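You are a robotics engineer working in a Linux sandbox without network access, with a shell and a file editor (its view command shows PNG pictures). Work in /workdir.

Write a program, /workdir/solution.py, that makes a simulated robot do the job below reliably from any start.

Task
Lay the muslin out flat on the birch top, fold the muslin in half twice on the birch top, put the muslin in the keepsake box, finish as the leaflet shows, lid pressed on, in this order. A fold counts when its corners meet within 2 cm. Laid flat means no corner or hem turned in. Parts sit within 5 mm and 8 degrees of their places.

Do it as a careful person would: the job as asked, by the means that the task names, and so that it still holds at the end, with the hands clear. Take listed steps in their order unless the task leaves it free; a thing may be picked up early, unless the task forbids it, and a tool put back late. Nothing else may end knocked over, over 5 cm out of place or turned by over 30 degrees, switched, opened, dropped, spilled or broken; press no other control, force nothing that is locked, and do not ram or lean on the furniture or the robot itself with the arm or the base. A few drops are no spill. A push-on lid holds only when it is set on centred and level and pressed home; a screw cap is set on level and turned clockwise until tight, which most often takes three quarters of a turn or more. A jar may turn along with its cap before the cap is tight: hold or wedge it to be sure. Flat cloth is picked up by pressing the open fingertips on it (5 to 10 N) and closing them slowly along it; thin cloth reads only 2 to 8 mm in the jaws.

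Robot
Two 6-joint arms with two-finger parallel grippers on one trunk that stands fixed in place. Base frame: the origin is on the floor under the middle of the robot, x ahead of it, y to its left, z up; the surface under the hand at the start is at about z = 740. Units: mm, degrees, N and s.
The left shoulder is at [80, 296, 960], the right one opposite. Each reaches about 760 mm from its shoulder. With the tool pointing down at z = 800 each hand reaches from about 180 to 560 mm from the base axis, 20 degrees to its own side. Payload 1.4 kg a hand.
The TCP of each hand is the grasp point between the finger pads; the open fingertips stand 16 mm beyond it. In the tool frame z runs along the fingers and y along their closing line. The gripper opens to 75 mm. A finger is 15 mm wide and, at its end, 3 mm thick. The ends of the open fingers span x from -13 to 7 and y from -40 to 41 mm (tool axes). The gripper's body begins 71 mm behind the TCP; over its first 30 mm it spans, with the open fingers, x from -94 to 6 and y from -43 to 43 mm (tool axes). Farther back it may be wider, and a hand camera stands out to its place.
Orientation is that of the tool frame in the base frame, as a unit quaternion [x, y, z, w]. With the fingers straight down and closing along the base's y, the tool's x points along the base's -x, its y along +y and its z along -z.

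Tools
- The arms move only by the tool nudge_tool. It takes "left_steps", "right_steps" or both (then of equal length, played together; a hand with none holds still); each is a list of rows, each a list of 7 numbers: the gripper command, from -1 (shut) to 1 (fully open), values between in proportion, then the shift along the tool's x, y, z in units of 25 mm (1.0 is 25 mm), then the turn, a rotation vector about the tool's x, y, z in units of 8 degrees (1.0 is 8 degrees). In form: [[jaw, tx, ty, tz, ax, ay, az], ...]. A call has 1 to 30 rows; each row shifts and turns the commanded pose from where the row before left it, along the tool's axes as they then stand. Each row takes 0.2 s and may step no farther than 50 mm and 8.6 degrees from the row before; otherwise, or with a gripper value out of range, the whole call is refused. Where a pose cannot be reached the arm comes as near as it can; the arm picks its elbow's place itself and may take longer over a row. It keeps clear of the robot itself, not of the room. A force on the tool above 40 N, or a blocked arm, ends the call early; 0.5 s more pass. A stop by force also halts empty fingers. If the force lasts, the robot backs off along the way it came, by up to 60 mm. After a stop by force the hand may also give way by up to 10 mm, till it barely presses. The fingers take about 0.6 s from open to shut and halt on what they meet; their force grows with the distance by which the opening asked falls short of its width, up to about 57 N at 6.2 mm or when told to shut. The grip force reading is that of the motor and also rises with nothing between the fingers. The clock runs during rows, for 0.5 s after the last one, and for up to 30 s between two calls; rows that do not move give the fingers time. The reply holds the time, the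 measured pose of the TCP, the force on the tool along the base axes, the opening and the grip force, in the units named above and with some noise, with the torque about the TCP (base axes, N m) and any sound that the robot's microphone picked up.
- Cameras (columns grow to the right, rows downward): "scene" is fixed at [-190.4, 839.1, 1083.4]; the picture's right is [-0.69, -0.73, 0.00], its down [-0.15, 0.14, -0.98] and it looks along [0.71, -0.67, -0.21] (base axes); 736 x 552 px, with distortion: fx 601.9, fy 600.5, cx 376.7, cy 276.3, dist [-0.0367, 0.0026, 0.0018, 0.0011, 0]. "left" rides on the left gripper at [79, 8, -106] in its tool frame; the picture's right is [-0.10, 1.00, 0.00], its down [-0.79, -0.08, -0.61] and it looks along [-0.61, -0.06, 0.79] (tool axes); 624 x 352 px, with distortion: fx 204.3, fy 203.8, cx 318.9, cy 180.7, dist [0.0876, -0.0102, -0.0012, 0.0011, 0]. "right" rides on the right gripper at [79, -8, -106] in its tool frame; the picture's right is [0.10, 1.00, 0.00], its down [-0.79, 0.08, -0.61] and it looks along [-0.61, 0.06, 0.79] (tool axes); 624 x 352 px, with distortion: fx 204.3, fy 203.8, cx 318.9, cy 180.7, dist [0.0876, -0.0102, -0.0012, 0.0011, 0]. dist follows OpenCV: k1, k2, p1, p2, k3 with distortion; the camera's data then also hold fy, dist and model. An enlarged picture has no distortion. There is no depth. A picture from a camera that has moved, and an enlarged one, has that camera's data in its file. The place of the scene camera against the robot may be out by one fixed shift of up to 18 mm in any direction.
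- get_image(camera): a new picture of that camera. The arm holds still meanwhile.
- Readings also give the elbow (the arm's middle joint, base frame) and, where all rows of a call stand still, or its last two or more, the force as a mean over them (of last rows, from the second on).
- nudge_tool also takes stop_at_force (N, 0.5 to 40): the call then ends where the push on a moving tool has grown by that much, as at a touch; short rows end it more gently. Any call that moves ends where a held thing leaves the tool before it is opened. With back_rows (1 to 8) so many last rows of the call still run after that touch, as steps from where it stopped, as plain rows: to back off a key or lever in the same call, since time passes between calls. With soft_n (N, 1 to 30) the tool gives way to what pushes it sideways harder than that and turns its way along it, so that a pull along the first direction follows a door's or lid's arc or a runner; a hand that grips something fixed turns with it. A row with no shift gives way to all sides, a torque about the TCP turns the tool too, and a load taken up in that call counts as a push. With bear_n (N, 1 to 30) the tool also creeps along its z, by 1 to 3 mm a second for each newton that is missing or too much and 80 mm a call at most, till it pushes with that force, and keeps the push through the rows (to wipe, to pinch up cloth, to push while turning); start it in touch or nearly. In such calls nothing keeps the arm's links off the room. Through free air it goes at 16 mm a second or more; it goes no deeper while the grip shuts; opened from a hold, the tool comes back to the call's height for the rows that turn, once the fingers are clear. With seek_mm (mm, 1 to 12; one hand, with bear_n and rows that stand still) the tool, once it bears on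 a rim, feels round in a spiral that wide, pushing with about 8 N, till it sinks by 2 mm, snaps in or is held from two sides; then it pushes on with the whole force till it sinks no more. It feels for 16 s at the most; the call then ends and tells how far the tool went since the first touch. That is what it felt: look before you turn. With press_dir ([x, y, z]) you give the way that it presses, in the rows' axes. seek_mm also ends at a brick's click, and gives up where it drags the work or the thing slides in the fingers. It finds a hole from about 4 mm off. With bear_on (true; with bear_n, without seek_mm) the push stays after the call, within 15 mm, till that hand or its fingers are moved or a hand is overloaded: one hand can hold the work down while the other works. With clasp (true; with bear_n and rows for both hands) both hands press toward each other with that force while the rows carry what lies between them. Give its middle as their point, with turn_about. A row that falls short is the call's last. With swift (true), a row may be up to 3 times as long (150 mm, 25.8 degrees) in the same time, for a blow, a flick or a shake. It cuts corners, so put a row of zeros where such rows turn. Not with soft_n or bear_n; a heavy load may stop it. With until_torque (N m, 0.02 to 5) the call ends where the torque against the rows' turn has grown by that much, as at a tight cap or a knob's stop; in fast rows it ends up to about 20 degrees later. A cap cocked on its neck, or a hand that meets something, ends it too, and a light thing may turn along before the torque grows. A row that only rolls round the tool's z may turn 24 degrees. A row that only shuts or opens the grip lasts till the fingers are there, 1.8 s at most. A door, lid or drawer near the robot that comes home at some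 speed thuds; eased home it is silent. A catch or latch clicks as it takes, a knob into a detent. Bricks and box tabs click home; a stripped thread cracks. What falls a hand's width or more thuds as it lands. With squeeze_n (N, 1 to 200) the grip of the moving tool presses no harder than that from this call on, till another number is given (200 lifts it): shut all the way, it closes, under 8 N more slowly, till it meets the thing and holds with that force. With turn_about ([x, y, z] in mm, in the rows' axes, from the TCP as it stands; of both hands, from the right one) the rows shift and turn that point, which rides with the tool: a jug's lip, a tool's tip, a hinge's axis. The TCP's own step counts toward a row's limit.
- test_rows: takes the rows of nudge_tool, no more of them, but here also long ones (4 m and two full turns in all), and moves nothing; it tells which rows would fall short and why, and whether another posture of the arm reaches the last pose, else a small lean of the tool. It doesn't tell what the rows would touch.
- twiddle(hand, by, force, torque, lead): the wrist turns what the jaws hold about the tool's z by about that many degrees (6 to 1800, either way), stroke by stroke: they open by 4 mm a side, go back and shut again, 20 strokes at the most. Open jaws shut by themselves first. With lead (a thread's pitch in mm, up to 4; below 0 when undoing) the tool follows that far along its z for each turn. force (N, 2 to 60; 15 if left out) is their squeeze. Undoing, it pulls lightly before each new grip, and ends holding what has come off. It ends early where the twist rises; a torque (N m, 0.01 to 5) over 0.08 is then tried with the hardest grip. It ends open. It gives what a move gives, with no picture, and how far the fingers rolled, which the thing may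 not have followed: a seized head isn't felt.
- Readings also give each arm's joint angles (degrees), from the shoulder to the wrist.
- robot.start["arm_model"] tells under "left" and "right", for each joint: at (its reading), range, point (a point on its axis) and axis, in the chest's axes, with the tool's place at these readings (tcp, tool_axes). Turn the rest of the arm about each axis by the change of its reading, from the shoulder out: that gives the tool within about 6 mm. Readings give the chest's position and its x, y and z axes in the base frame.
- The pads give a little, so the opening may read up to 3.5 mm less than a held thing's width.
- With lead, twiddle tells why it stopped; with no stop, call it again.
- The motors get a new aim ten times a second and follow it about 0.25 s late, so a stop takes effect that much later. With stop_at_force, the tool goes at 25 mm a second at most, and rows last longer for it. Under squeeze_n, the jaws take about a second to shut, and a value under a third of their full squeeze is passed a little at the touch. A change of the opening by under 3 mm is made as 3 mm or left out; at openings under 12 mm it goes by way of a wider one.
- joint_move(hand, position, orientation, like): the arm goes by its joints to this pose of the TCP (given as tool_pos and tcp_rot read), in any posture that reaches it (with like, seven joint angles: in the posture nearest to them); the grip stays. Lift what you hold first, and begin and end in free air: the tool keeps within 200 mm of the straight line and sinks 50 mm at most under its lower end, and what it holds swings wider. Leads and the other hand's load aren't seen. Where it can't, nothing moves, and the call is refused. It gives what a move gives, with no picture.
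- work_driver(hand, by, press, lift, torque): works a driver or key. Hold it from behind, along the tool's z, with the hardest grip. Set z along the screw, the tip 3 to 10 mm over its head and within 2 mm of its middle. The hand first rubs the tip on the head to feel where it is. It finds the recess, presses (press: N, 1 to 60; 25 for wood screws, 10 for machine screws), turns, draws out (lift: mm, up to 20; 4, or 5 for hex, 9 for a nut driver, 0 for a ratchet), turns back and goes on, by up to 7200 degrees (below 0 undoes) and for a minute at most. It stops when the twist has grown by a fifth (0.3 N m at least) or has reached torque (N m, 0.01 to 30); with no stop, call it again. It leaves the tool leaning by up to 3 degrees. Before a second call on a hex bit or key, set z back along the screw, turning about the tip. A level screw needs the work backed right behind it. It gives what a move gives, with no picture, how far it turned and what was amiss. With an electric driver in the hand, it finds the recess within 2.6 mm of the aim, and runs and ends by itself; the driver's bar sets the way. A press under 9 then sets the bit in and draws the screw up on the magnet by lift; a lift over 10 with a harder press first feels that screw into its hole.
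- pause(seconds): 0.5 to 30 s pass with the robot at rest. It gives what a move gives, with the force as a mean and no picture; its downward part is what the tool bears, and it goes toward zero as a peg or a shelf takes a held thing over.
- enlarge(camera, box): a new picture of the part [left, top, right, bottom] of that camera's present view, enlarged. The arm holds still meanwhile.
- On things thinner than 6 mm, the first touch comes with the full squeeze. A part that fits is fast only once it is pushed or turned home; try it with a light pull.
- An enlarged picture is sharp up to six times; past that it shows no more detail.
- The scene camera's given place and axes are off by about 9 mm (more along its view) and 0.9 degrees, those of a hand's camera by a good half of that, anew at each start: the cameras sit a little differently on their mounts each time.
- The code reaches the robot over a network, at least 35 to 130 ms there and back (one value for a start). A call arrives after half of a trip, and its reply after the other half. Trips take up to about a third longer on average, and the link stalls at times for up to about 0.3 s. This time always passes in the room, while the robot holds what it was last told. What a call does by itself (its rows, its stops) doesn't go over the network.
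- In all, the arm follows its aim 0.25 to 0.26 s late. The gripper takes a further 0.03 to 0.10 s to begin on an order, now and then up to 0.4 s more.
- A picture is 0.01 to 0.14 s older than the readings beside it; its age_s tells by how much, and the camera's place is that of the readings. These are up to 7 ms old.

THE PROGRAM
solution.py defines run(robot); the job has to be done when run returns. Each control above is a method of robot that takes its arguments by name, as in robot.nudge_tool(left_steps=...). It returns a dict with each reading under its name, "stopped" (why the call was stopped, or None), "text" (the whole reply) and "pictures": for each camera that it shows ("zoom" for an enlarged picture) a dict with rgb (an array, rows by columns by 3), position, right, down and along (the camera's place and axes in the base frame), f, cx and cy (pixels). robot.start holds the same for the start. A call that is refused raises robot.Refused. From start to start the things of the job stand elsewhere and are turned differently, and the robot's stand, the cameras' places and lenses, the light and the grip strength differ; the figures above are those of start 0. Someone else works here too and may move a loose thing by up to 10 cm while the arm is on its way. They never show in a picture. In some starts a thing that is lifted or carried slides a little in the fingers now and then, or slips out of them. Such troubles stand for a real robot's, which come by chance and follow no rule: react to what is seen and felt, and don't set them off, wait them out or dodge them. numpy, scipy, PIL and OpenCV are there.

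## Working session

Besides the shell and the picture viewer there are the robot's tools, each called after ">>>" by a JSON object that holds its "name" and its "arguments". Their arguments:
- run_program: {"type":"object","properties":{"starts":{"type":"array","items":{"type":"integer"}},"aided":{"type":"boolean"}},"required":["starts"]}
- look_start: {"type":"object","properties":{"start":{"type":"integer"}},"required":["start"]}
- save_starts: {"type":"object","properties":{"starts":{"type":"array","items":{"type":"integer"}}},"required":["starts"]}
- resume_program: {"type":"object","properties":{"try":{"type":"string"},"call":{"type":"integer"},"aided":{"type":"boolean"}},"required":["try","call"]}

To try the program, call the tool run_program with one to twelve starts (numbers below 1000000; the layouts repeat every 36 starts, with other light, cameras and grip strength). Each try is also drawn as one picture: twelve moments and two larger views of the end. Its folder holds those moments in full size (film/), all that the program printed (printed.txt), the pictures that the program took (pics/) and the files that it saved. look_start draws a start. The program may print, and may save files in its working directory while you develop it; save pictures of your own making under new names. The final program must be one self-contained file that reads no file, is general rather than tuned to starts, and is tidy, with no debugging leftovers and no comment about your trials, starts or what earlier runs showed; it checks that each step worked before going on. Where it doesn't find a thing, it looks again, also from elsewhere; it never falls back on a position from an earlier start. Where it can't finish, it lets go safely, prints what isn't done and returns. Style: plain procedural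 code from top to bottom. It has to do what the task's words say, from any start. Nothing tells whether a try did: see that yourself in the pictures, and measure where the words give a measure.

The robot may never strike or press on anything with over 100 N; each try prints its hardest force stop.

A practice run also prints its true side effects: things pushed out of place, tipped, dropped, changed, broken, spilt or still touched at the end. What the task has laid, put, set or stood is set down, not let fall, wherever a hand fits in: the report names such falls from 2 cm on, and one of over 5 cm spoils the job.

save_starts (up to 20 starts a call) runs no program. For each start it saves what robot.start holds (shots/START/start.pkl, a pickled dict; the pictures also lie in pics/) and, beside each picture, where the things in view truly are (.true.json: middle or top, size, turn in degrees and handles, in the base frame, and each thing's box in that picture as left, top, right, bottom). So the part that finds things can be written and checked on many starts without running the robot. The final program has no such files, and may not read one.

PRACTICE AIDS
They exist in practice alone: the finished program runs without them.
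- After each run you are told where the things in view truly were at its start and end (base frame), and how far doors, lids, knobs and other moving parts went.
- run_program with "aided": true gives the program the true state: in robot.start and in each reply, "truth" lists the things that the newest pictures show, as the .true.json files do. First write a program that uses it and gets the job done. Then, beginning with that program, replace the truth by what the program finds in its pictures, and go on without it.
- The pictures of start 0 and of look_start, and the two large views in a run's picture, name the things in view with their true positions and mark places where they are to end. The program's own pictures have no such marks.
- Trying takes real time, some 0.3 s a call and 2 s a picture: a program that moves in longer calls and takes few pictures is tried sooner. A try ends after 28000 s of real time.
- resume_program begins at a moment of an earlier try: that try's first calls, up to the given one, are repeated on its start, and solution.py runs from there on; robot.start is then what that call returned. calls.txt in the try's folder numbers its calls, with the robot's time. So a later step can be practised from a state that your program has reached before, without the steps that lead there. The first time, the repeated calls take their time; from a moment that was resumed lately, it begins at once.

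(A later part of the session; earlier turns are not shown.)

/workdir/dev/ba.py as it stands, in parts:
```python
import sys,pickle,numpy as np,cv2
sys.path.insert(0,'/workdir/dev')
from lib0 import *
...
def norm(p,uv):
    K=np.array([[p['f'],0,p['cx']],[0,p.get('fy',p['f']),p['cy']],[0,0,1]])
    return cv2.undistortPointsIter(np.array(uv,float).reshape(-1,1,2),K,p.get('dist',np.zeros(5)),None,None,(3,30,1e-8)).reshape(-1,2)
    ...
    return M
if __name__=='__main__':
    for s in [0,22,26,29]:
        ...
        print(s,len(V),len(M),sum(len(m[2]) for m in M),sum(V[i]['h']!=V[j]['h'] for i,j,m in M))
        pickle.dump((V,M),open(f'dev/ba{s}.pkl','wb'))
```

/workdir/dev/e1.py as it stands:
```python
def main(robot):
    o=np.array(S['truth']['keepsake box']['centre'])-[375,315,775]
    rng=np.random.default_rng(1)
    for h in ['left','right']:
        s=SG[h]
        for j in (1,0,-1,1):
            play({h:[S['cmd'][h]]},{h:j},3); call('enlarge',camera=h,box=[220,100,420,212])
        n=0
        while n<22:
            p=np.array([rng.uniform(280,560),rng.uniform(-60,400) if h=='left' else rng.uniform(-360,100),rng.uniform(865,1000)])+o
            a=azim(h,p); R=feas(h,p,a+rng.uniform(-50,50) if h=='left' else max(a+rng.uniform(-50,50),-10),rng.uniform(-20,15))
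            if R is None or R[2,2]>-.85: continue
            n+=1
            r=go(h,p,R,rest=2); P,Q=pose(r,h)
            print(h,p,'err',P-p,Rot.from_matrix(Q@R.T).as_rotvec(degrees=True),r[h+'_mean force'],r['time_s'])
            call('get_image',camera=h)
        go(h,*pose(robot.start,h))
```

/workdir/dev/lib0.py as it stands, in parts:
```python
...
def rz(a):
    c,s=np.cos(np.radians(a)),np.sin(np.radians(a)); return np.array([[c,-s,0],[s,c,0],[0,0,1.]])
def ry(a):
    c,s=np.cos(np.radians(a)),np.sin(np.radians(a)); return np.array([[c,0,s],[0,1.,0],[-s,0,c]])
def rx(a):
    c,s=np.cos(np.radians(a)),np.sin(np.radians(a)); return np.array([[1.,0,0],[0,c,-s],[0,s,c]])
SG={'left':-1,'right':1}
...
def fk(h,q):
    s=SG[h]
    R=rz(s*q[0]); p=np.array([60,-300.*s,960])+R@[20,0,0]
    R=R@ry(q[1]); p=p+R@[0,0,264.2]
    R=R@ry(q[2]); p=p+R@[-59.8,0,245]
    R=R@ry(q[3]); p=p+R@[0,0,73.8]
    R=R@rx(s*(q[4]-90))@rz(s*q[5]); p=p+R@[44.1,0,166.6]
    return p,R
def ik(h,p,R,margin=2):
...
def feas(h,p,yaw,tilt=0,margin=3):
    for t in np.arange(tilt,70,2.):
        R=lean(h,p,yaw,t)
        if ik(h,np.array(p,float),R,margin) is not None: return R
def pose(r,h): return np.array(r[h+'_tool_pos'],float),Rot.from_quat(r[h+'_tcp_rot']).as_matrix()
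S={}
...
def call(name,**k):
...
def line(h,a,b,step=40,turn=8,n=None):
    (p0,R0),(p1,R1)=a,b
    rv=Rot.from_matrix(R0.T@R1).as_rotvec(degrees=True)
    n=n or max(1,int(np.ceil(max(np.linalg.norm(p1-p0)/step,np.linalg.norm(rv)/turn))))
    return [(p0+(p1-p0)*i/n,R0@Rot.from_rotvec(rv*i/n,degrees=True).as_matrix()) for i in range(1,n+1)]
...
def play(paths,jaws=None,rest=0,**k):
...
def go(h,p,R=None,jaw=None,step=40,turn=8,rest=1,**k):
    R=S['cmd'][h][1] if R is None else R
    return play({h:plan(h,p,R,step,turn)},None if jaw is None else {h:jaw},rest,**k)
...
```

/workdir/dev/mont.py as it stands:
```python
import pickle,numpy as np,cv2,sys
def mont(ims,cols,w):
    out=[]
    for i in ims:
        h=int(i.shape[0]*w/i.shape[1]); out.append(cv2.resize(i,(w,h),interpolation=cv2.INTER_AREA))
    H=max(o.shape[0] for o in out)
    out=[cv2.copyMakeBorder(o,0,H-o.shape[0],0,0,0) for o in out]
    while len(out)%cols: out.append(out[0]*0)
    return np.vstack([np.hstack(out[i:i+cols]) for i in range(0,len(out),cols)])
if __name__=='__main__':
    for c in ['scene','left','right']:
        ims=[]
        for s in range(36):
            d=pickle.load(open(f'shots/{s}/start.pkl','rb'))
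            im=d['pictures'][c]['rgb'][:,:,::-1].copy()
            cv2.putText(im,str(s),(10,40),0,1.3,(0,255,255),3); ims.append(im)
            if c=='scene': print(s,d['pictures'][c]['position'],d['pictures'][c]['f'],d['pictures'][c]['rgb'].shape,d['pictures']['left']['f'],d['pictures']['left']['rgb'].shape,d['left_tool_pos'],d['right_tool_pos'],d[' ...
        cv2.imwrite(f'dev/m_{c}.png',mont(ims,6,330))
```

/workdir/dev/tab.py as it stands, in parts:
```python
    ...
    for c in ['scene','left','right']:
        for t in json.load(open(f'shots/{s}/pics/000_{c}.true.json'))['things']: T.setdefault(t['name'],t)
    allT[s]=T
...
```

```bash
cd /workdir; cat > dev/ba2.py <<'E'
import sys; sys.path.insert(0,'/workdir/dev')
from ba import *
np.set_printoptions(precision=2)
def chain(h,q):
    s=SG[h]; P=[];A=[]
    p=np.array([60,-300.*s,960]); P.append(p);A.append(np.array([0,0,s]))
    R=rz(s*q[0]); p=p+R@[20,0,0]; P.append(p);A.append(R[:,1])
    R=R@ry(q[1]); p=p+R@[0,0,264.2]; P.append(p);A.append(R[:,1])
    R=R@ry(q[2]); p=p+R@[-59.8,0,245]; P.append(p);A.append(R[:,1])
    R=R@ry(q[3]); p=p+R@[0,0,73.8]; P.append(p);A.append(s*R[:,0])
    R=R@rx(s*(q[4]-90)); P.append(p);A.append(s*R[:,2])
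    R=R@rz(s*q[5]); 
    return np.array(P),np.array(A),p,R
def grav(h,q):
    P,A,p,R=chain(h,q)
    ms=[(1,1.47,(P[1]+P[2])/2),(2,.98,(P[2]+P[3])/2),(3,.47,(P[3]+P[4])/2),(4,.4,p),(5,.8,p+R@[8,0,75])]
    return np.array([sum(np.cross(c-P[j],[0,0,-9.81e-3*m])@A[j] for k,m,c in ms if k>=j) for j in range(6)])
def fit(V,M,sv=.3,comp=True):
    n=len(V); H=['left','right']
    for v in V:
        P,Q=pose(v['r'],v['h']); v['m']=(Q.T@(v['C']-P),Q.T@v['R']); v['g']=grav(v['h'],v['q'])
        qq=ik(v['h'],P,Q,-9); v['q']=qq
    I=np.concatenate([[i]*len(m) for i,j,m in M]);J=np.concatenate([[j]*len(m) for i,j,m in M])
    A=np.concatenate([V[i]['n'][m[:,0]] for i,j,m in M]);B=np.concatenate([V[j]['n'][m[:,1]] for i,j,m in M])
    A=np.c_[A,np.ones(len(A))];B=np.c_[B,np.ones(len(B))]
    sig=np.r_[np.tile(np.r_[[2]*6,[6]*3,[1]*3,[.5 if comp else 1e-3]*6],2),[sv]*(6*n)]
    def cams(x):
        x=x*sig;C=[];R=[]
        for i,v in enumerate(V):
            a=x[18*H.index(v['h']):][:18]
            p,Q=fk(v['h'],v['q']+a[:6]+a[12:]*v['g']+x[36+6*i:42+6*i])
            C.append(p+Q@(v['m'][0]+a[6:9])); R.append(Q@v['m'][1]@cv2.Rodrigues(np.radians(a[9:12]))[0])
        return np.array(C),np.array(R)
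    def epi(x):
        C,R=cams(x); a=np.einsum('nij,nj->ni',R[I],A); b=np.einsum('nij,nj->ni',R[J],B); t=C[J]-C[I]
        la=np.einsum('nji,nj->ni',R[I],np.cross(t,b)); lb=np.einsum('nji,nj->ni',R[J],np.cross(t,a))
        return 204*(la*A).sum(1)/np.sqrt((la[:,:2]**2).sum(1)+(lb[:,:2]**2).sum(1))
    x=np.zeros(len(sig))
    for it,sc in enumerate([10,6,4,2,1,1,.5,.5,.4,.4,.4,.4]):
        e=epi(x); Jm=np.array([(epi(x+1e-4*np.eye(len(x))[k])-e)/1e-4 for k in range(len(x))]).T
        w=1/(1+(e/sc)**2)**2/sc**2*.5
        x=x-np.linalg.solve(Jm.T@(Jm*w[:,None])+np.eye(len(x)),Jm.T@(w*e)+x)
    e=epi(x); return x*sig,np.median(abs(e)),cams(x)
if __name__=='__main__':
  for s in [0,22,26,29]:
    V,M=pickle.load(open(f'dev/ba{s}.pkl','rb'))
    for sv,comp in [(.001,False),(.001,True),(.4,True)]:
        x,e,_=fit(V,M,sv,comp); print(s,sv,comp,'med',e)
        if comp: print(x[:18],x[18:36],sep='\n')
    print(x[36:].reshape(-1,6).std(0))
    if s==0: print(np.c_[x[36:].reshape(-1,6),[v['g'] for v in V]][:22])
E
time OMP_NUM_THREADS=1 python3 dev/ba2.py
```

```text
0 0.001 False med 0.48720187788363034
0 0.001 True med 0.4482001301931104
[ 0.84  0.29 -1.37  0.29 -1.36 -1.   -0.08  2.82 -1.36 -0.79 -0.08  0.14  0.    0.02  0.17 -0.01 -0.    0.12]
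[-0.46  2.74  1.47  2.05 -0.71  0.09 13.01  4.07 -4.85 -0.9   0.75  0.44  0.   -0.07 -0.33  1.52 -0.06  0.02]
0 0.4 True med 0.18983076683850944
[ 0.57  0.05 -0.46  0.54 -0.81 -1.05 -1.    2.61 -1.89 -0.8  -0.26 -0.06  0.    0.03 -0.04  0.36  0.01  0.01]
[-1.52  0.11 -0.31  3.9  -2.3  -0.44  9.28  5.92  0.04 -0.15 -0.03 -0.63  0.    0.15 -0.25  0.9   0.01  0.  ]
[0.13 0.27 0.3  0.29 0.07 0.1 ]
[[ 0.01 -0.04 -0.04 -0.03 -0.02  0.01  0.   10.59  4.97 -0.29  0.03  0.01]
 [-0.14 -0.   -0.11 -0.16  0.11  0.11  0.   10.45  4.86 -0.45  0.    0.  ]
 [-0.14 -0.07 -0.02 -0.03  0.02 -0.05  0.   12.26  5.27 -0.03  0.03 -0.  ]
 [-0.03 -0.15  0.07  0.17 -0.07  0.14  0.   12.38  5.28  0.05 -0.03  0.  ]
 [ 0.18  0.04  0.01  0.09 -0.04 -0.08  0.   12.05  5.63  0.31  0.05 -0.01]
 [ 0.08 -0.05  0.03  0.04 -0.11 -0.26  0.   10.52  5.59  0.31 -0.04  0.01]
 [-0.03  0.05 -0.01 -0.    0.07  0.06  0.   12.06  5.47  0.29  0.03 -0.01]
 [ 0.08 -0.1  -0.1  -0.04  0.06 -0.03  0.    9.91  5.54  0.19 -0.02  0.  ]
 [-0.04  0.01 -0.08  0.09 -0.03  0.08  0.    9.31  5.52  0.18 -0.03  0.  ]
 [-0.02  0.03  0.02 -0.   -0.02  0.06  0.   11.97  5.1  -0.24  0.02  0.  ]
 [ 0.    0.01 -0.    0.01  0.04 -0.04  0.    6.09  5.2  -0.14  0.03  0.  ]
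 [-0.12  0.12  0.03 -0.02 -0.09  0.01  0.   12.01  5.36  0.22  0.03 -0.  ]
 [ 0.12  0.08  0.09  0.05  0.01 -0.13  0.    9.24  5.65  0.31  0.03 -0.01]
 [ 0.07  0.12  0.04 -0.15 -0.08 -0.02  0.    7.59  5.3  -0.04 -0.   -0.  ]
 [ 0.1  -0.09 -0.04  0.14  0.12 -0.2   0.    4.11  5.58  0.24  0.04 -0.01]
 [-0.08  0.02 -0.1   0.   -0.04  0.07  0.   11.86  5.43  0.33 -0.03  0.01]
 [ 0.    0.    0.    0.    0.    0.    0.    6.9   4.59 -0.33 -0.01 -0.  ]
 [-0.1  -0.05 -0.05 -0.04 -0.05  0.13  0.   12.87  5.38  0.23 -0.05  0.01]
 [ 0.04 -0.07  0.16  0.06  0.13  0.2   0.   12.02  5.41  0.19 -0.02  0.  ]
 [ 0.18  0.01 -0.03 -0.05  0.13 -0.05  0.   11.34  5.27  0.18  0.01 -0.  ]
 [ 0.    0.04 -0.02 -0.11 -0.11 -0.01  0.    9.79  4.8  -0.39  0.03  0.01]
 [-0.15  0.1   0.13 -0.   -0.07 -0.03  0.   11.53  5.42  0.08  0.03 -0.  ]]
22 0.001 False med 0.3288301834179844
22 0.001 True med 0.31866346632511555
[  0.43   1.24  -2.47   0.35   0.74  -1.56 -10.65   4.89   6.86   0.07  -0.08   0.37   0.     0.01   0.26   0.     0.13   0.11]
[-0.09  0.86 -1.22  1.68 -0.    0.68 -5.72 -5.64 -7.53 -0.44 -0.52  0.28  0.    0.02  0.3   0.46 -0.02 -0.03]
22 0.4 True med 0.16029579609187333
[ 0.91  0.3  -0.33  0.04  0.99 -1.77 -9.12  4.3   2.56 -0.07 -0.09  0.12  0.    0.04  0.02  0.07  0.01  0.  ]
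[-1.1  -0.18 -0.2   2.46 -0.28  0.72  0.2  -0.31 -3.9  -0.09 -0.45 -0.1   0.   -0.    0.11  0.32  0.01  0.  ]
[0.1  0.07 0.07 0.08 0.09 0.07]
26 0.001 False med 0.517610442936365
26 0.001 True med 0.5294507199048653
[-1.39  1.49 -1.61  1.94  0.17 -0.74 -3.21  1.96 -9.23 -0.16 -0.32 -0.14  0.    0.    0.26  0.47 -0.35  0.15]
[ 1.3  -1.71  0.19 -4.08  3.25  3.74  3.62  1.69  7.7  -0.06  0.22  1.11  0.    0.1   0.51  0.72  0.04 -0.  ]
26 0.4 True med 0.16579955324589968
[-1.88  0.41 -0.25  2.24 -0.24 -0.74 -2.63  1.29 -7.4  -0.22 -0.05  0.09  0.    0.02  0.05  0.26  0.01  0.  ]
[ 1.57  0.11 -0.19 -2.6   2.46  3.92  3.65  3.69  5.47 -0.16 -0.37  0.66  0.    0.    0.19 -0.07 -0.01  0.  ]
[0.13 0.13 0.12 0.12 0.11 0.08]
29 0.001 False med 0.45093850888489595
29 0.001 True med 0.42297403748693846
[-0.97  0.21 -0.8   0.97 -0.44  0.38 -8.18 -3.3   8.93 -1.05 -0.04  0.27  0.    0.02  0.17  0.27 -0.07  0.09]
[ 1.21 -1.24 -0.32 -0.62  0.5   4.29  2.42  5.81 -1.05 -0.61 -0.04  0.85  0.    0.07  0.    0.06  0.   -0.01]
29 0.4 True med 0.18299695691453038
[-1.05  0.22  0.27  0.54 -0.73  0.2  -8.39 -3.35  6.67 -0.87 -0.06  0.11  0.   -0.01 -0.    0.12  0.03  0.  ]
[ 0.64  1.36  0.26 -2.78  1.04  3.79 -0.03  6.82  4.38 -0.27  0.25  0.87  0.   -0.5   0.46  0.09  0.   -0.  ]
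[0.11 0.26 0.28 0.27 0.1  0.08]
real	1m21.001s
user	1m20.137s
sys	0m0.200s
```

```bash
cd /workdir
cat > dev/fit0.py <<'E'
import sys; sys.path.insert(0,'/workdir/dev')
from ba import *
from ba2 import grav
from scipy.ndimage import map_coordinates
np.set_printoptions(precision=2)
def rod(v): return cv2.Rodrigues(np.radians(np.array(v,float)))[0]
def pix(p,X):
    x=X[...,:2]/np.maximum(X[...,2:],1e-3)
    if 'dist' in p:
        k1,k2,p1,p2,k3=p['dist']; u,v=x[...,0],x[...,1]; r=np.minimum(u*u+v*v,6); g=1+k1*r+k2*r*r
        x=np.stack([u*g+2*p1*u*v+p2*(r+2*u*u),v*g+p1*(r+2*v*v)+2*p2*u*v],-1)
    return x*[p['f'],p.get('fy',p['f'])]+[p['cx'],p['cy']]
def cuboid(sx,sy,z0,z1,step=6):
    lo=np.array([-sx/2,-sy/2,z0]);hi=np.array([sx/2,sy/2,z1]);o=[]
    for a in range(3):
        b,c=[k for k in range(3) if k!=a]
        for i in(0,1):
            for j in(0,1):
                for t in np.arange(lo[a]+step/2,hi[a]-1,step):
                    P=np.zeros(3);P[a]=t;P[b]=(lo,hi)[i][b];P[c]=(lo,hi)[j][c]
                    o.append([P,np.eye(3)[a],np.eye(3)[b]*(2*i-1),np.eye(3)[c]*(2*j-1)])
    return np.array(o)
def blue(im):
    f=im.astype(np.float32); return (f[...,0]-f[...,2])
def measure(v,R,C,M,Ro,to,rng):
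    P=M[:,0]@Ro.T+to; d=C-P; n1=M[:,2]@Ro.T;n2=M[:,3]@Ro.T
    a=(d*n1).sum(1);b=(d*n2).sum(1); ok=(a*b<0)
    X=(P-C)@R; ok&=(X[:,2]>20)&(np.hypot(X[:,0],X[:,1])<2*X[:,2])
    uv=pix(v['p'],X); ok&=(uv>4).all(1)&(uv<np.array(v['im'].shape[1::-1])-5).all(1)
    X=X[ok];uv=uv[ok]
    t=pix(v['p'],X+M[ok,1]@Ro.T@R)-uv; n=t[:,::-1]*[1,-1]/np.linalg.norm(t,axis=1)[:,None]
    n*=np.sign((n*(pix(v['p'],X+(n1+n2)[ok]@R)-uv)).sum(1))[:,None]
    s=np.arange(-rng-3,rng+3.1,.5); G=uv[:,None]+s[None,:,None]*n[:,None]
    B=map_coordinates(v['b'],[G[...,1],G[...,0]],order=1,mode='nearest')
    D=B[:,4:-8]-B[:,8:-4]; good=(B[:,:-12]>5)&(B[:,12:]<-12); k=np.argmax(D*good*(1-.3*abs(s[6:-6])/rng),1); i=np.arange(len(k))
    k=np.clip(k,2,D.shape[1]-3); g=good[i,k]&(D[i,k]>15)
    w=np.array([np.maximum(D[i,k+j]-.5*D[i,k],0) for j in range(-2,3)]); off=s[6:-6][k]+.5*(np.arange(-2,3)@w)/(w.sum(0)+1e-9)
    return M[ok,0][g],(uv+n*off[:,None])[g],n[g]
def solve(V,M,T,sv=.1,comp=.3,lidtop=16,extra=1e-3,show=None):
    n=len(V);H=['left','right']
    for v in V:
        P,Q=pose(v['r'],v['h']); v['m']=(Q.T@(v['C']-P),Q.T@v['R']); v['g']=grav(v['h'],v['q']); v['q']=ik(v['h'],P,Q,-9); v['b']=blue(v['im'])
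    NA=24
    sig=np.r_[np.tile(np.r_[[2]*6,[6]*3,[1]*3,[comp]*6,[extra]*6],2),[.3,.3,.3,.3],[3,3,3,1,1,1],[sv]*(6*n)]
    o=2*NA
    def cam(x,i):
        v=V[i];a=x[NA*H.index(v['h']):][:NA]
        p,Q=fk(v['h'],v['q']+a[:6]+a[12:18]*v['g']+x[o+10+6*i:o+16+6*i]); p=p+Q@a[18:21]
        return Q@v['m'][1]@rod(a[9:12]),p+Q@(v['m'][0]+a[6:9])
    def objs(x):
        b=T['keepsake box'];l=T['keepsake lid']
        return [(rz(b['yaw']+x[o+3]),np.r_[b['centre'][:2],740]+x[o:o+3]),(rod(x[o+7:o+10])@rz(l['yaw']),np.r_[l['centre'][:2],746]+x[o+4:o+7])]
    Ms=[cuboid(208,208,0,70),cuboid(216,216,0,lidtop)]
    x=np.zeros(len(sig))
    def res(x,i,obs):
        R,C=cam(x,i); return np.concatenate([((pix(V[i]['p'],(P@Ro.T+to-C)@R)-uv)*nn).sum(1) for (P,uv,nn),(Ro,to) in zip(obs,objs(x))])
    def epi(x,i,j,m):
        (Ra,Ca),(Rb,Cb)=cam(x,i),cam(x,j); A=np.c_[V[i]['n'][m[:,0]],np.ones(len(m))];B=np.c_[V[j]['n'][m[:,1]],np.ones(len(m))]
        t=Cb-Ca;la=np.cross(t,B@Rb.T)@Ra;lb=np.cross(t,A@Ra.T)@Rb
        return 204*(la*A).sum(1)/np.sqrt((la[:,:2]**2).sum(1)+(lb[:,:2]**2).sum(1))
    ids=lambda i:list(range(NA*H.index(V[i]['h']),NA*H.index(V[i]['h'])+NA))+list(range(o+10+6*i,o+16+6*i))
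    for it,rng in enumerate([35,25,15,8,5,3,3,3]):
        A=np.diag(1/sig**2);g=x/sig**2;E=[];F=[]
        terms=[]
        for i,v in enumerate(V):
            obs=[measure(v,*cam(x,i),Mo,*ob,rng) for Mo,ob in zip(Ms,objs(x))]; v['obs']=obs
            terms.append((lambda x,i=i,obs=obs:res(x,i,obs),ids(i)+list(range(o,o+10)),E))
        if it>4: terms+=[(lambda x,a=a:epi(x,*a),sorted(set(ids(a[0])+ids(a[1]))),F) for a in M]
        for f,id,L in terms:
            e=f(x); L.append(e); J=[]
            for k in id:
                y=x.copy();y[k]+=1e-3;J.append((f(y)-e)/1e-3)
            J=np.array(J);sc=rng/5;w=1/(1+(e/sc)**2)/sc**2*.3
            A[np.ix_(id,id)]+=(J*w)@J.T;g[id]+=J@(w*e)
        x=x-np.linalg.solve(A,g)
    print('med edge',np.median(abs(np.concatenate(E))).round(3),'epi',np.median(abs(np.concatenate(F))).round(3),'view',x[o+10:].reshape(-1,6).std(0),'obj',x[o:o+10])
    for k,h in enumerate(H):
        a=x[NA*k:NA*k+NA];print(h,a[:6],a[6:12],a[12:18],a[18:21])
        d=np.array([fk(h,v['q']+a[:6]+a[12:18]*v['g'])[0]-fk(h,v['q'])[0] for v in V if v['h']==h]);print('   tcp err',d.mean(0),d.std(0))
    for i,v in enumerate(V): v['cam']=cam(x,i); v['dq']=x[o+10+6*i:o+16+6*i]
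    return x
def truth(s):
    T={}
    for c in ['scene','left','right']:
        for t in json.load(open(f'shots/{s}/pics/000_{c}.true.json'))['things']: T.setdefault(t['name'],t)
    return T
if __name__=='__main__':
    for s in map(int,sys.argv[1:]):
        V,M=pickle.load(open(f'dev/ba{s}.pkl','rb'))
        print('start',s); x=solve(V,M,truth(s),.15,.1); pickle.dump((V,x),open(f'dev/fit{s}.pkl','wb'))
E
export OMP_NUM_THREADS=1; time (python3 dev/fit0.py 0 22 > /tmp/a & python3 dev/fit0.py 26 29 >/tmp/b; wait; cat /tmp/a /tmp/b)
```

```text
start 0
med edge 0.082 epi 0.271 view [0.14 0.16 0.18 0.17 0.13 0.09] obj [-0.28 -0.56  0.36 -0.5  -4.22 -0.67  0.88 -1.9  -0.68 -0.49]
left [-0.1  -0.1  -0.81 -0.05 -0.93 -1.35] [-1.15  3.3   0.75 -0.79 -0.23 -0.12] [0.   0.04 0.14 0.23 0.   0.  ] [-0.  0.  0.]
   tcp err [-0.14 -1.   -1.76] [0.67 0.32 0.93]
right [-1.07  2.14 -2.58  3.3  -1.61 -0.69] [ 7.81  6.46  3.93 -0.13  0.5  -0.07] [ 0.    0.01  0.05  0.21 -0.   -0.  ] [0. 0. 0.]
   tcp err [-4.2  -5.21 -5.52] [1.88 2.63 4.14]
start 22
med edge 0.066 epi 0.189 view [0.14 0.05 0.06 0.1  0.09 0.07] obj [-0.07 -0.21  0.17 -0.74 -6.93  1.48  2.39 -1.81 -0.81 -1.32]
left [ 0.99  0.17 -0.4  -0.3   1.   -1.83] [-10.26   5.31   7.12  -0.04  -0.07   0.07] [0.   0.03 0.07 0.18 0.   0.  ] [-0.  0.  0.]
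   tcp err [-0.33 -2.63 -3.33] [1.38 1.41 0.99]
right [-0.81  1.42 -1.73  3.64 -0.01  1.03] [-0.73 -0.41 -3.95 -0.49 -0.42 -0.  ] [ 0.   -0.02  0.02  0.09 -0.    0.  ] [-0. -0. -0.]
   tcp err [-7.02 -7.74 -0.22] [2.05 2.54 2.79]
start 26
med edge 0.081 epi 0.227 view [0.23 0.15 0.14 0.15 0.23 0.1 ] obj [-1.33  0.52  0.04  0.39  2.15  0.95  4.27 -0.65  0.12  0.15]
left [-1.29  1.83 -1.58  1.69 -0.52 -1.02] [ -4.44   0.11 -11.31   0.06  -0.03   0.56] [ 0.   -0.04  0.1   0.1   0.01  0.  ] [-0.  0. -0.]
   tcp err [-0.12  8.29 -4.56] [2.77 2.08 2.04]
right [ 1.03 -1.49  0.71 -2.14  2.75  4.37] [ 5.38  2.4  10.32 -0.29 -0.62  0.65] [ 0.    0.03  0.09  0.03 -0.    0.  ] [0. 0. 0.]
   tcp err [3.23 3.86 2.63] [1.52 1.93 1.85]
start 29
med edge 0.079 epi 0.29 view [0.18 0.13 0.12 0.1  0.16 0.08] obj [-0.65  0.27  0.11  0.37  2.09  0.72  4.27 -0.6  -0.1  -0.1 ]
left [-0.81  0.78 -0.82  0.35 -0.68  0.06] [-10.63  -4.7    8.31  -0.54   0.19   0.47] [ 0.   -0.    0.09  0.12  0.01  0.  ] [-0. -0.  0.]
   tcp err [ 1.14  3.26 -3.18] [1.13 1.01 1.06]
right [ 0.08 -1.2   0.57 -1.03  0.54  3.75] [ 1.45  3.9   4.08 -0.86 -0.28  0.75] [ 0.   -0.09  0.1   0.08  0.    0.  ] [0. 0. 0.]
   tcp err [ 0.07  1.66 10.15] [1.57 0.78 4.44]
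real	0m9.443s
user	0m16.942s
sys	0m0.803s
```

```bash
cd /workdir; cat > /tmp/c.py <<'E'
import sys; sys.path.insert(0,'/workdir/dev')
from fit0 import *
for s in [0,22,26,29]:
    V,x=pickle.load(open(f'dev/fit{s}.pkl','rb'))
    for h in SG:
        W=[v for v in V if v['h']==h]
        dq=np.array([v['dq'] for v in W])[1:]; mv=np.sign(np.diff([v['q'] for v in W],axis=0)); g=np.array([v['g'] for v in W])[1:]
        print(s,h,'dir',(dq*mv).mean(0),'gsign',(dq*np.sign(g)).mean(0),'std',dq.std(0))
V,x=pickle.load(open(f'dev/fit26.pkl','rb'))
for v in V: print(v['h'][0],v['dq'],v['g'][3:],v['p']['age_s'],sum(len(o[0]) for o in v['obs']))
from mont import mont
ims=[]
for v in V[1:36:4]:
    im=cv2.resize(v['im'],None,fx=2,fy=2,interpolation=cv2.INTER_CUBIC)
    for P,uv,n in v['obs']:
        for u in uv: cv2.circle(im,tuple(((u+.5)*2).astype(int)),1,(0,0,255),-1)
    ims.append(im)
cv2.imwrite('dev/a.png',mont(ims,3,624))
E
python3 /tmp/c.py
```

```text
0 left dir [-0.08 -0.01 -0.01 -0.   -0.02 -0.03] gsign [0.   0.   0.01 0.08 0.   0.02] std [0.11 0.04 0.09 0.11 0.05 0.06]
0 right dir [-0.15  0.05 -0.07  0.    0.05 -0.  ] gsign [ 0.   -0.01  0.01  0.08 -0.05 -0.03] std [0.19 0.26 0.27 0.22 0.2  0.13]
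22 left dir [-0.09 -0.01 -0.01 -0.01 -0.02 -0.04] gsign [ 0.   -0.    0.    0.06  0.01  0.04] std [0.1  0.05 0.04 0.08 0.08 0.07]
22 right dir [-0.2  -0.02 -0.01 -0.01  0.02 -0.06] gsign [ 0.   -0.    0.02  0.05 -0.02  0.03] std [0.21 0.05 0.06 0.11 0.13 0.08]
26 left dir [-0.2  -0.01  0.01  0.01 -0.05 -0.01] gsign [ 0.   -0.    0.    0.04  0.04  0.06] std [0.29 0.1  0.08 0.09 0.29 0.12]
26 right dir [-0.06  0.   -0.03 -0.08  0.03 -0.04] gsign [ 0.   -0.    0.01  0.04 -0.02  0.  ] std [0.12 0.21 0.21 0.21 0.1  0.08]
29 left dir [-0.14 -0.01  0.01 -0.   -0.04 -0.03] gsign [0.   0.   0.   0.04 0.04 0.04] std [0.17 0.07 0.06 0.07 0.15 0.08]
29 right dir [ 0.02  0.02 -0.05  0.03 -0.04 -0.01] gsign [0.   0.01 0.02 0.06 0.08 0.04] std [0.17 0.22 0.2  0.15 0.16 0.09]
l [ 0.08  0.04 -0.11 -0.17 -0.26 -0.01] [-0.27  0.03  0.01] 0.084 37
l [ 0.18  0.   -0.08 -0.07 -0.26  0.13] [-0.44  0.    0.  ] 0.085 94
l [ 0.15 -0.11 -0.1   0.03 -0.12  0.09] [-0.01  0.03 -0.  ] 0.063 91
l [-0.36  0.04 -0.04 -0.09  0.28  0.  ] [ 0.05 -0.03  0.  ] 0.083 126
l [0.36 0.08 0.   0.05 0.09 0.13] [ 0.32  0.05 -0.01] 0.093 82
l [ 0.11  0.04 -0.09 -0.03 -0.2   0.11] [ 0.31 -0.04  0.01] 0.08 119
l [-0.28 -0.05 -0.    0.09  0.37 -0.13] [ 0.29  0.03 -0.01] 0.067 116
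l [ 0.21  0.15 -0.05  0.07 -0.6   0.15] [ 0.19 -0.02  0.  ] 0.088 131
l [-0.24  0.01  0.   -0.02 -0.05  0.  ] [ 0.18 -0.03  0.  ] 0.066 131
l [ 0.53 -0.05 -0.11 -0.12 -0.36  0.08] [-0.24  0.02  0.  ] 0.086 64
l [ 0.43  0.06  0.04 -0.06 -0.4   0.02] [-0.15  0.03  0.  ] 0.087 141
l [-0.33 -0.08  0.08  0.18  0.42 -0.14] [ 0.23  0.03 -0.  ] 0.074 140
l [-0.14 -0.02  0.16 -0.01  0.3  -0.21] [ 0.31  0.03 -0.01] 0.072 188
l [-0.24  0.02 -0.03 -0.06  0.16 -0.19] [-0.05 -0.   -0.  ] 0.061 176
l [ 0.07 -0.06  0.2  -0.14 -0.08 -0.12] [ 0.24  0.03 -0.01] 0.071 216
l [-0.2   0.12 -0.   -0.09  0.01  0.11] [ 0.33 -0.03  0.01] 0.071 119
l [ 0.32  0.12 -0.04 -0.1  -0.28  0.06] [-0.33 -0.01 -0.  ] 0.082 197
l [-0.27  0.11  0.11  0.1   0.06  0.12] [ 0.25 -0.05  0.01] 0.092 124
l [-0.38  0.06  0.1   0.08  0.34 -0.17] [ 0.17 -0.02  0.  ] 0.09 131
l [ 0.1  -0.12 -0.02  0.16  0.09  0.05] [ 0.21  0.01 -0.  ] 0.088 131
l [ 0.26 -0.26 -0.07  0.06 -0.04  0.05] [-0.39  0.03  0.01] 0.066 147
l [-0.36 -0.11  0.05  0.15  0.49 -0.17] [ 0.09  0.02 -0.  ] 0.077 153
r [-0.06 -0.01 -0.09 -0.08  0.09 -0.04] [-0.18 -0.02 -0.  ] 0.073 201
r [-0.04 -0.61 -0.61 -0.59 -0.09 -0.  ] [ 0.43  0.02 -0.  ] 0.094 96
r [-0.15 -0.17 -0.08  0.02  0.02 -0.03] [-0.27  0.01  0.  ] 0.061 85
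r [ 0.08  0.18 -0.04 -0.08  0.02  0.16] [ 0.18 -0.02  0.  ] 0.081 178
r [ 0.22  0.11  0.15  0.13 -0.08 -0.04] [ 0.45 -0.02  0.01] 0.083 112
r [-0.15 -0.05  0.01  0.04  0.14 -0.08] [-0.14  0.03  0.  ] 0.093 157
r [ 0.01  0.02  0.12  0.14 -0.1  -0.03] [ 0.21 -0.    0.  ] 0.081 51
r [-0.08  0.05  0.23  0.33  0.06  0.04] [ 0.27 -0.03  0.01] 0.069 109
r [ 0.05  0.03  0.09  0.1   0.01 -0.07] [ 0.19  0.01 -0.  ] 0.08 53
r [-0.19  0.25  0.15  0.02  0.16  0.04] [ 0.45 -0.03  0.01] 0.07 128
r [ 0.08 -0.07 -0.06  0.06 -0.03 -0.11] [ 0.37  0.03 -0.01] 0.09 110
r [ 0.07 -0.01  0.13  0.16 -0.2  -0.03] [ 0.17  0.02 -0.  ] 0.068 55
r [ 0.16  0.06 -0.12 -0.23 -0.02  0.15] [-0.27 -0.03 -0.01] 0.09 199
r [ 0.02  0.2   0.11 -0.05  0.04  0.06] [-0.07 -0.03 -0.  ] 0.077 123
```

View /workdir/dev/a.png

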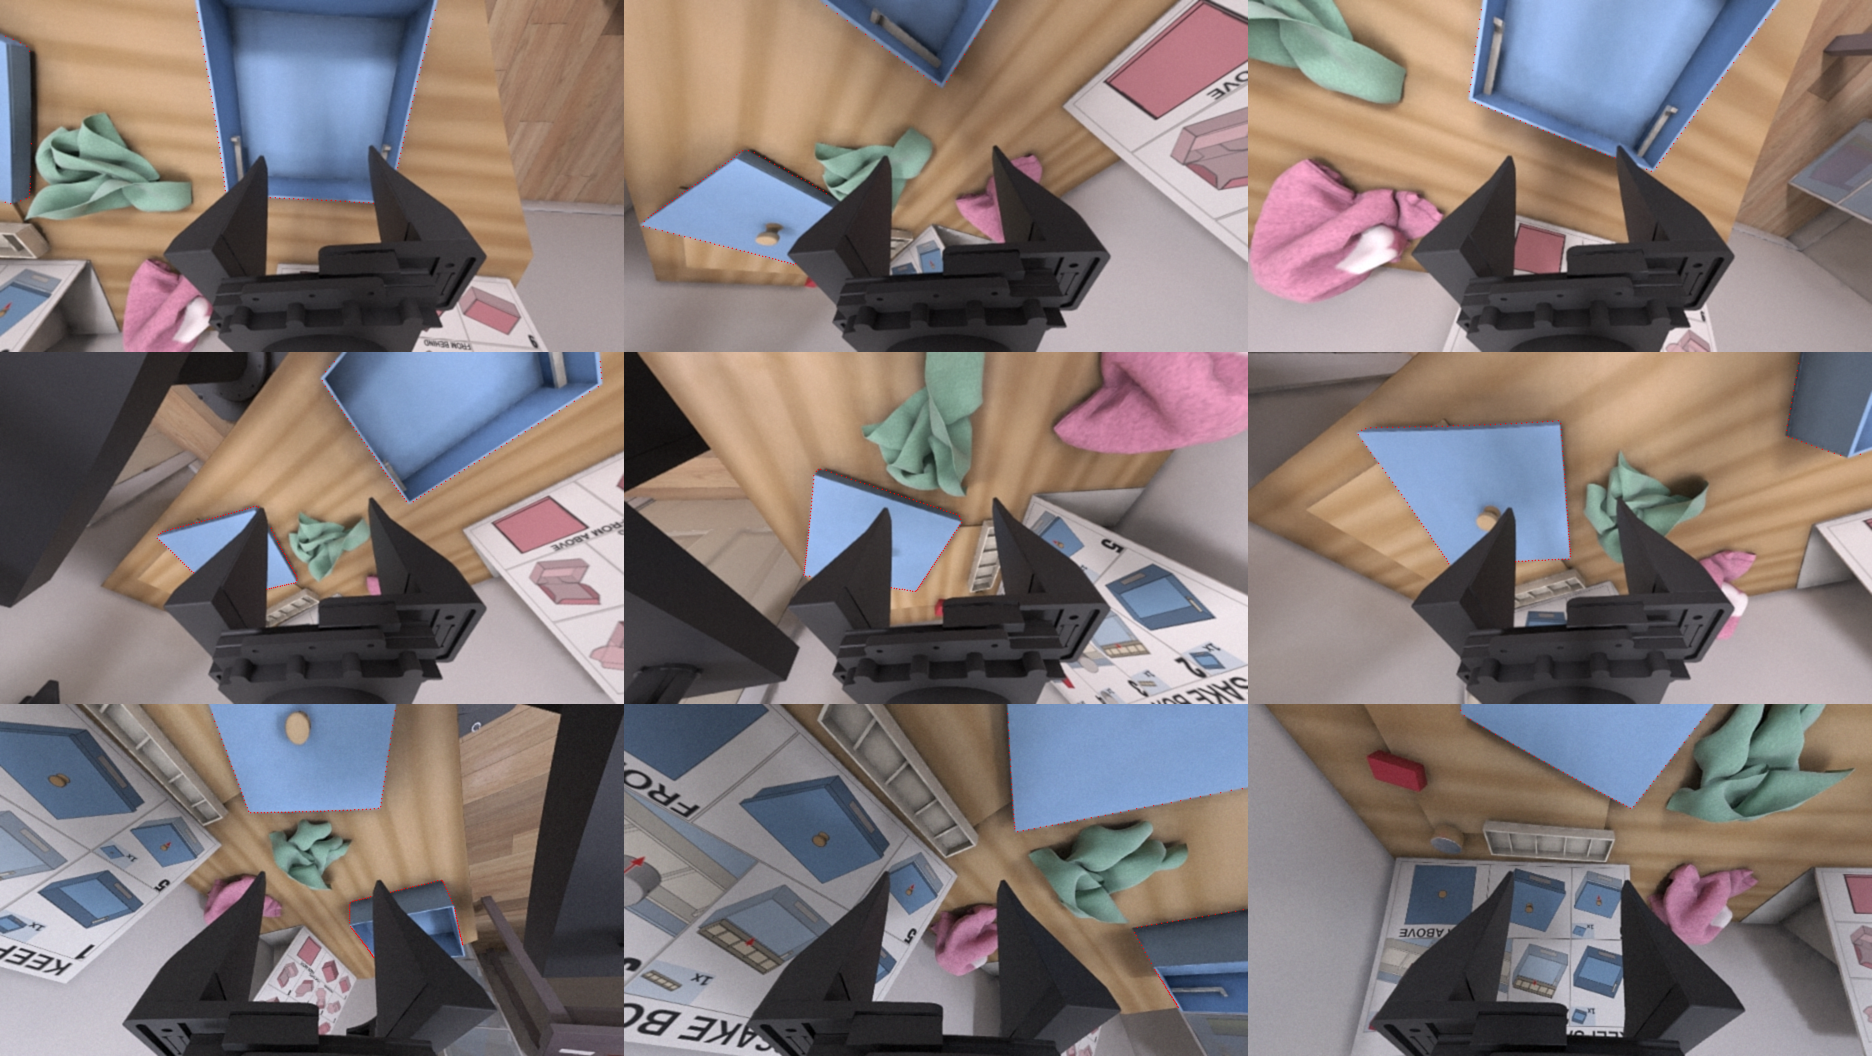

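```bash
cd /workdir
cat > dev/mkcal.py <<'E'
import sys; sys.path.insert(0,'/workdir/dev')
from fit0 import *
o={}
for s in [0,22,26,29]:
    V,x=pickle.load(open(f'dev/fit{s}.pkl','rb'))
    d=pickle.load(open(f'shots/{s}/start.pkl','rb')); key=round(float(d['pictures']['scene']['position'][0]),1)
    o[key]={}
    for k,h in enumerate(['left','right']):
        a=x[24*k:24*k+24]; g=np.mean([v['g'] for v in V if v['h']==h],0)
        o[key][h]=np.r_[a[:6]+a[12:18]*g,a[6:12]].round(2).tolist()
print('CALS=',o)
E
python3 dev/mkcal.py > dev/cals.py
cat > dev/lib1.py <<'E'
def cal(h): return np.array(CALS[round(float(S['robot'].start['pictures']['scene']['position'][0]),1)][h]) if 'cal' not in S else np.array(S['cal'][h])
def toread(h,p,R):
    q=ik(h,np.array(p,float),R,-8); return fk(h,q-cal(h)[:6])
def true(h,pr=None):
    q=ik(h,*(pr or pose(S['r'],h)),-8); return fk(h,q+cal(h)[:6])
def tgo(h,p,R=None,**k):
    return go(h,*toread(h,p,true(h,S['cmd'][h])[1] if R is None else R),**k)
def both(T,step=40,turn=8,rest=1,jaws=None,**k):
    T={h:toread(h,*T[h]) for h in T}
    n=max(len(line(h,S['cmd'][h],T[h],step,turn)) for h in T)
    return play({h:line(h,S['cmd'][h],T[h],n=n) for h in T},jaws,rest,**k)
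def settle(h,p,R,n=2,**k):
    t=toread(h,p,R)
    for i in range(n):
        P,Q=pose(S['r'],h); e=t[0]-P
        if np.linalg.norm(e)<1.5: break
        go(h,S['cmd'][h][0]+.7*e,S['cmd'][h][1],**k)
def jaw(w): return w/37.5-1
def hold(h,j,n=3,**k): return play({h:[S['cmd'][h]]*n},{h:j},**k)
OUT=open('out.txt','w')
def say(*a): print(*a,file=OUT,flush=True)
def cloth(tag=''):
    m=S['truth'].get('muslin',{}); say(tag,S['r']['time_s'],[list(map(int,c)) for c in m.get('own_corners',[])],m.get('lies_open'),{k:v for k,v in m.items() if k not in('name','corners','own_corners','lies_open','box')})
    return np.array(m.get('own_corners'))
def state(h,tag=''):
    r=S['r']; say(' ',tag,h,true(h)[0],'cmd',true(h,S['cmd'][h])[0],'F',r.get(h+'_mean force',r[h+'_wrist_force']),'w',r[h+'_gripper_width'],r[h+'_grip_force'],r['time_s'])
def snap(*cams):
    for c in cams: call('get_image',camera=c)
def pinch(h,xy,yaw,w=30,tilt=0,f=6,z0=740):
    p=np.r_[xy[:2],z0+16.]; R=feas(h,p,yaw,tilt)
    up=p+[0,0,70]; tgo(h,up,feas(h,up,yaw,tilt),jaw=jaw(w),rest=2)
    tgo(h,p+[0,0,12],R,step=20,rest=2); settle(h,p+[0,0,12],R); state(h,'above'); snap(h)
    hold(h,jaw(w),6,bear_n=f); state(h,'bear')
    play({h:[S['cmd'][h]]*8},{h:np.linspace(jaw(w),-1,7)},bear_n=f); state(h,'shut'); snap(h)
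E
cat > dev/e2.py <<'E'
def main(robot):
    c=cloth('start')
    tgo('right',(330,-200,960),feas('right',(330,-200,960),45))
    p=(420,120,900); tgo('left',p,feas('left',p,-20,-15),rest=3); snap('left')
    m=np.array(S['truth']['muslin']['centre'])
    k=0 if abs(S['robot'].start['pictures']['scene']['position'][0]+190.4)<1 else 3
    d=m[:2]-c[k,:2]; d/=np.linalg.norm(d)
    yaw=(np.degrees(np.arctan2(d[1],d[0]))+120)%180-120
    say('yaw',yaw)
    pinch('left',c[k,:2]+12*d,yaw)
    p=true('left')[0]
    for q in [p+[0,0,60],(430,70,920),(430,70,1050),(430,70,1200)]:
        tgo('left',q,feas('left',q,yaw),rest=3); snap('left','right'); cloth('lift'); state('left')
    q=(330,-200,1000); tgo('right',q,feas('right',q,65,35),rest=3); snap('right','scene'); cloth('look')
    for q in [(520,70,1100),(450,70,950),(300,70,800)]:
        tgo('left',q,feas('left',q,yaw),rest=1,step=25); snap('left','right'); cloth('lay'); state('left')
    hold('left',0); q=(330,70,950); tgo('left',q,feas('left',q,-30,-10),rest=3); snap('left','right','scene'); cloth('end')
E
cat > dev/b.sh <<'E'
cd /workdir; cat dev/lib0.py dev/cals.py dev/lib1.py dev/$1.py > solution.py; sed -i "s/if odd: print/if odd: say/" solution.py; python3 -m py_compile solution.py; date
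E
cat > dev/v.py <<'E'
import sys,glob; sys.path.insert(0,'/workdir/dev')
from mont import *
# usage: v.py rundir pattern cols width [from:to[:step]]
fs=sorted(glob.glob(sys.argv[1]+'/'+sys.argv[2]),key=lambda f:int(''.join(c for c in f.split('/')[-1].split('_')[0] if c.isdigit()) or 0))
if len(sys.argv)>5: fs=fs[slice(*[int(x) if x else None for x in sys.argv[5].split(':')])]
ims=[]
for f in fs:
    im=cv2.imread(f); cv2.putText(im,f.split('/')[-1][:-4],(5,im.shape[0]-8),0,.7,(0,255,255),2); ims.append(im)
cv2.imwrite('/workdir/dev/a.png',mont(ims,int(sys.argv[3]),int(sys.argv[4]))); print(len(ims))
E
bash dev/b.sh e2
```

```text
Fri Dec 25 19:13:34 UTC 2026
```

>>> {"name": "run_program", "arguments": {"starts": [0,29], "aided": true}}

```text
start 0: the program ran to its end; ended at 35 s after 40 calls; force stops 0; side effects: none; picture: runs/007_start0/film.png
truly, at the start (base frame, mm): muslin middle [444.0, 51.0, 758.0], its own corners [[354.0, 88.0, 747.0], [394.0, 5.0, 741.0], [508.0, -1.0, 742.0], [453.0, 124.0, 741.0]], 21% lying open; birch top top [536.0, -5.0, 740.0], turned -90.0 degrees; keepsake box inside top [375.0, 315.0, 744.0], turned -90.0 degrees; little tray middle [563.0, -230.0, 756.0], turned -98.0 degrees; tooth tin middle [582.0, -390.0, 757.0], turned 61.0 degrees; toy brick middle [463.0, -378.0, 758.0], turned -91.0 degrees; keepsake lid middle [376.0, -148.0, 769.0], turned -102.0 degrees; room light switch middle [300.0, -483.0, 1150.0], slid to -0.0 (shut 0.0, open 4.0); keepsake box middle [375.0, 315.0, 775.0], turned -90.0 degrees; lid board middle [434.0, -245.0, 743.0], turned -98.0 degrees
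truly, at the end (base frame, mm): muslin middle [459.0, 65.0, 756.0], its own corners [[290.0, 77.0, 741.0], [455.0, -29.0, 743.0], [590.0, 24.0, 746.0], [442.0, 85.0, 741.0]], 34% lying open; birch top top [536.0, -5.0, 740.0], turned -90.0 degrees; keepsake box inside top [375.0, 315.0, 744.0], turned -90.0 degrees; little tray middle [563.0, -230.0, 756.0], turned -98.0 degrees; tooth tin middle [582.0, -390.0, 757.0], turned 61.0 degrees; toy brick middle [463.0, -378.0, 758.0], turned -91.0 degrees; keepsake lid middle [376.0, -148.0, 769.0], turned -102.0 degrees; lid board middle [434.0, -245.0, 743.0], turned -98.0 degrees; keepsake box middle [375.0, 315.0, 775.0], turned -90.0 degrees; room light switch middle [300.0, -483.0, 1150.0], slid to -0.0 (shut 0.0, open 4.0); leaflet middle [749.0, -275.0, 873.0], turned -90.0 degrees; pink baby t-shirt middle [741.0, 88.0, 770.0], its own corners (two of the hem, then the upper outer ends) [[681.0, 52.0, 742.0], [722.0, 73.0, 741.0], [817.0, 38.0, 744.0], [698.0, 179.0, 741.0]], the middle of its top edge [816.0, 132.0, 749.0], 24% lying open
truly, parts that move: room light switch slides from 0 (shut) to 4 (open) mm: -0 at the start, -0 to -0 on the way, -0 at the end; pink kit box left side turns from 90 (shut) to 0 (open) degrees: -0 at the start, -0 to -0 on the way, -0 at the end; pink kit box left back ear turns from 90 (shut) to 0 (open) degrees: 0 at the start, 0 to 0 on the way, 0 at the end; pink kit box left front ear turns from 90 (shut) to 0 (open) degrees: -0 at the start, -0 to -0 on the way, -0 at the end; pink kit box left lid wing turns from 90 (shut) to 0 (open) degrees: 0 at the start, 0 to 0 on the way, 0 at the end

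start 29: the program ran to its end; ended at 40 s after 40 calls; force stops 0; side effects: none; picture: runs/007_start29/film.png
truly, at the start (base frame, mm): muslin middle [473.0, 27.0, 759.0], its own corners [[389.0, 49.0, 745.0], [432.0, -26.0, 741.0], [535.0, 10.0, 741.0], [506.0, 140.0, 741.0]], 24% lying open; birch top top [536.0, -5.0, 740.0], turned -90.0 degrees; keepsake box inside top [375.0, 315.0, 744.0], turned -90.0 degrees; little tray middle [608.0, -179.0, 755.0], turned -89.0 degrees; tooth tin middle [568.0, -394.0, 758.0], turned -88.0 degrees; toy brick middle [510.0, -414.0, 758.0], turned 73.0 degrees; keepsake lid middle [430.0, -158.0, 769.0], turned 174.0 degrees; keepsake box middle [375.0, 315.0, 775.0], turned -90.0 degrees; lid board middle [443.0, -288.0, 743.0], turned -88.0 degrees
truly, at the end (base frame, mm): muslin middle [474.0, 27.0, 758.0], its own corners [[388.0, 48.0, 745.0], [432.0, -26.0, 741.0], [535.0, 10.0, 741.0], [520.0, 147.0, 741.0]], 24% lying open; birch top top [536.0, -5.0, 740.0], turned -90.0 degrees; keepsake box inside top [375.0, 315.0, 744.0], turned -90.0 degrees; little tray middle [608.0, -179.0, 755.0], turned -89.0 degrees; tooth tin middle [568.0, -394.0, 758.0], turned -88.0 degrees; toy brick middle [510.0, -414.0, 758.0], turned 73.0 degrees; keepsake lid middle [430.0, -158.0, 769.0], turned 174.0 degrees; lid board middle [443.0, -288.0, 743.0], turned -88.0 degrees; keepsake box middle [375.0, 315.0, 775.0], turned -90.0 degrees; room light switch middle [300.0, -483.0, 1150.0], slid to -0.0 (shut 0.0, open 4.0); pink baby t-shirt middle [741.0, 88.0, 770.0], its own corners (two of the hem, then the upper outer ends) [[681.0, 52.0, 742.0], [722.0, 73.0, 741.0], [817.0, 38.0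, 744.0], [698.0, 179.0, 741.0]], the middle of its top edge [816.0, 132.0, 749.0], 24% lying open
truly, parts that move: room light switch slides from 0 (shut) to 4 (open) mm: -0 at the start, -0 to -0 on the way, -0 at the end
```

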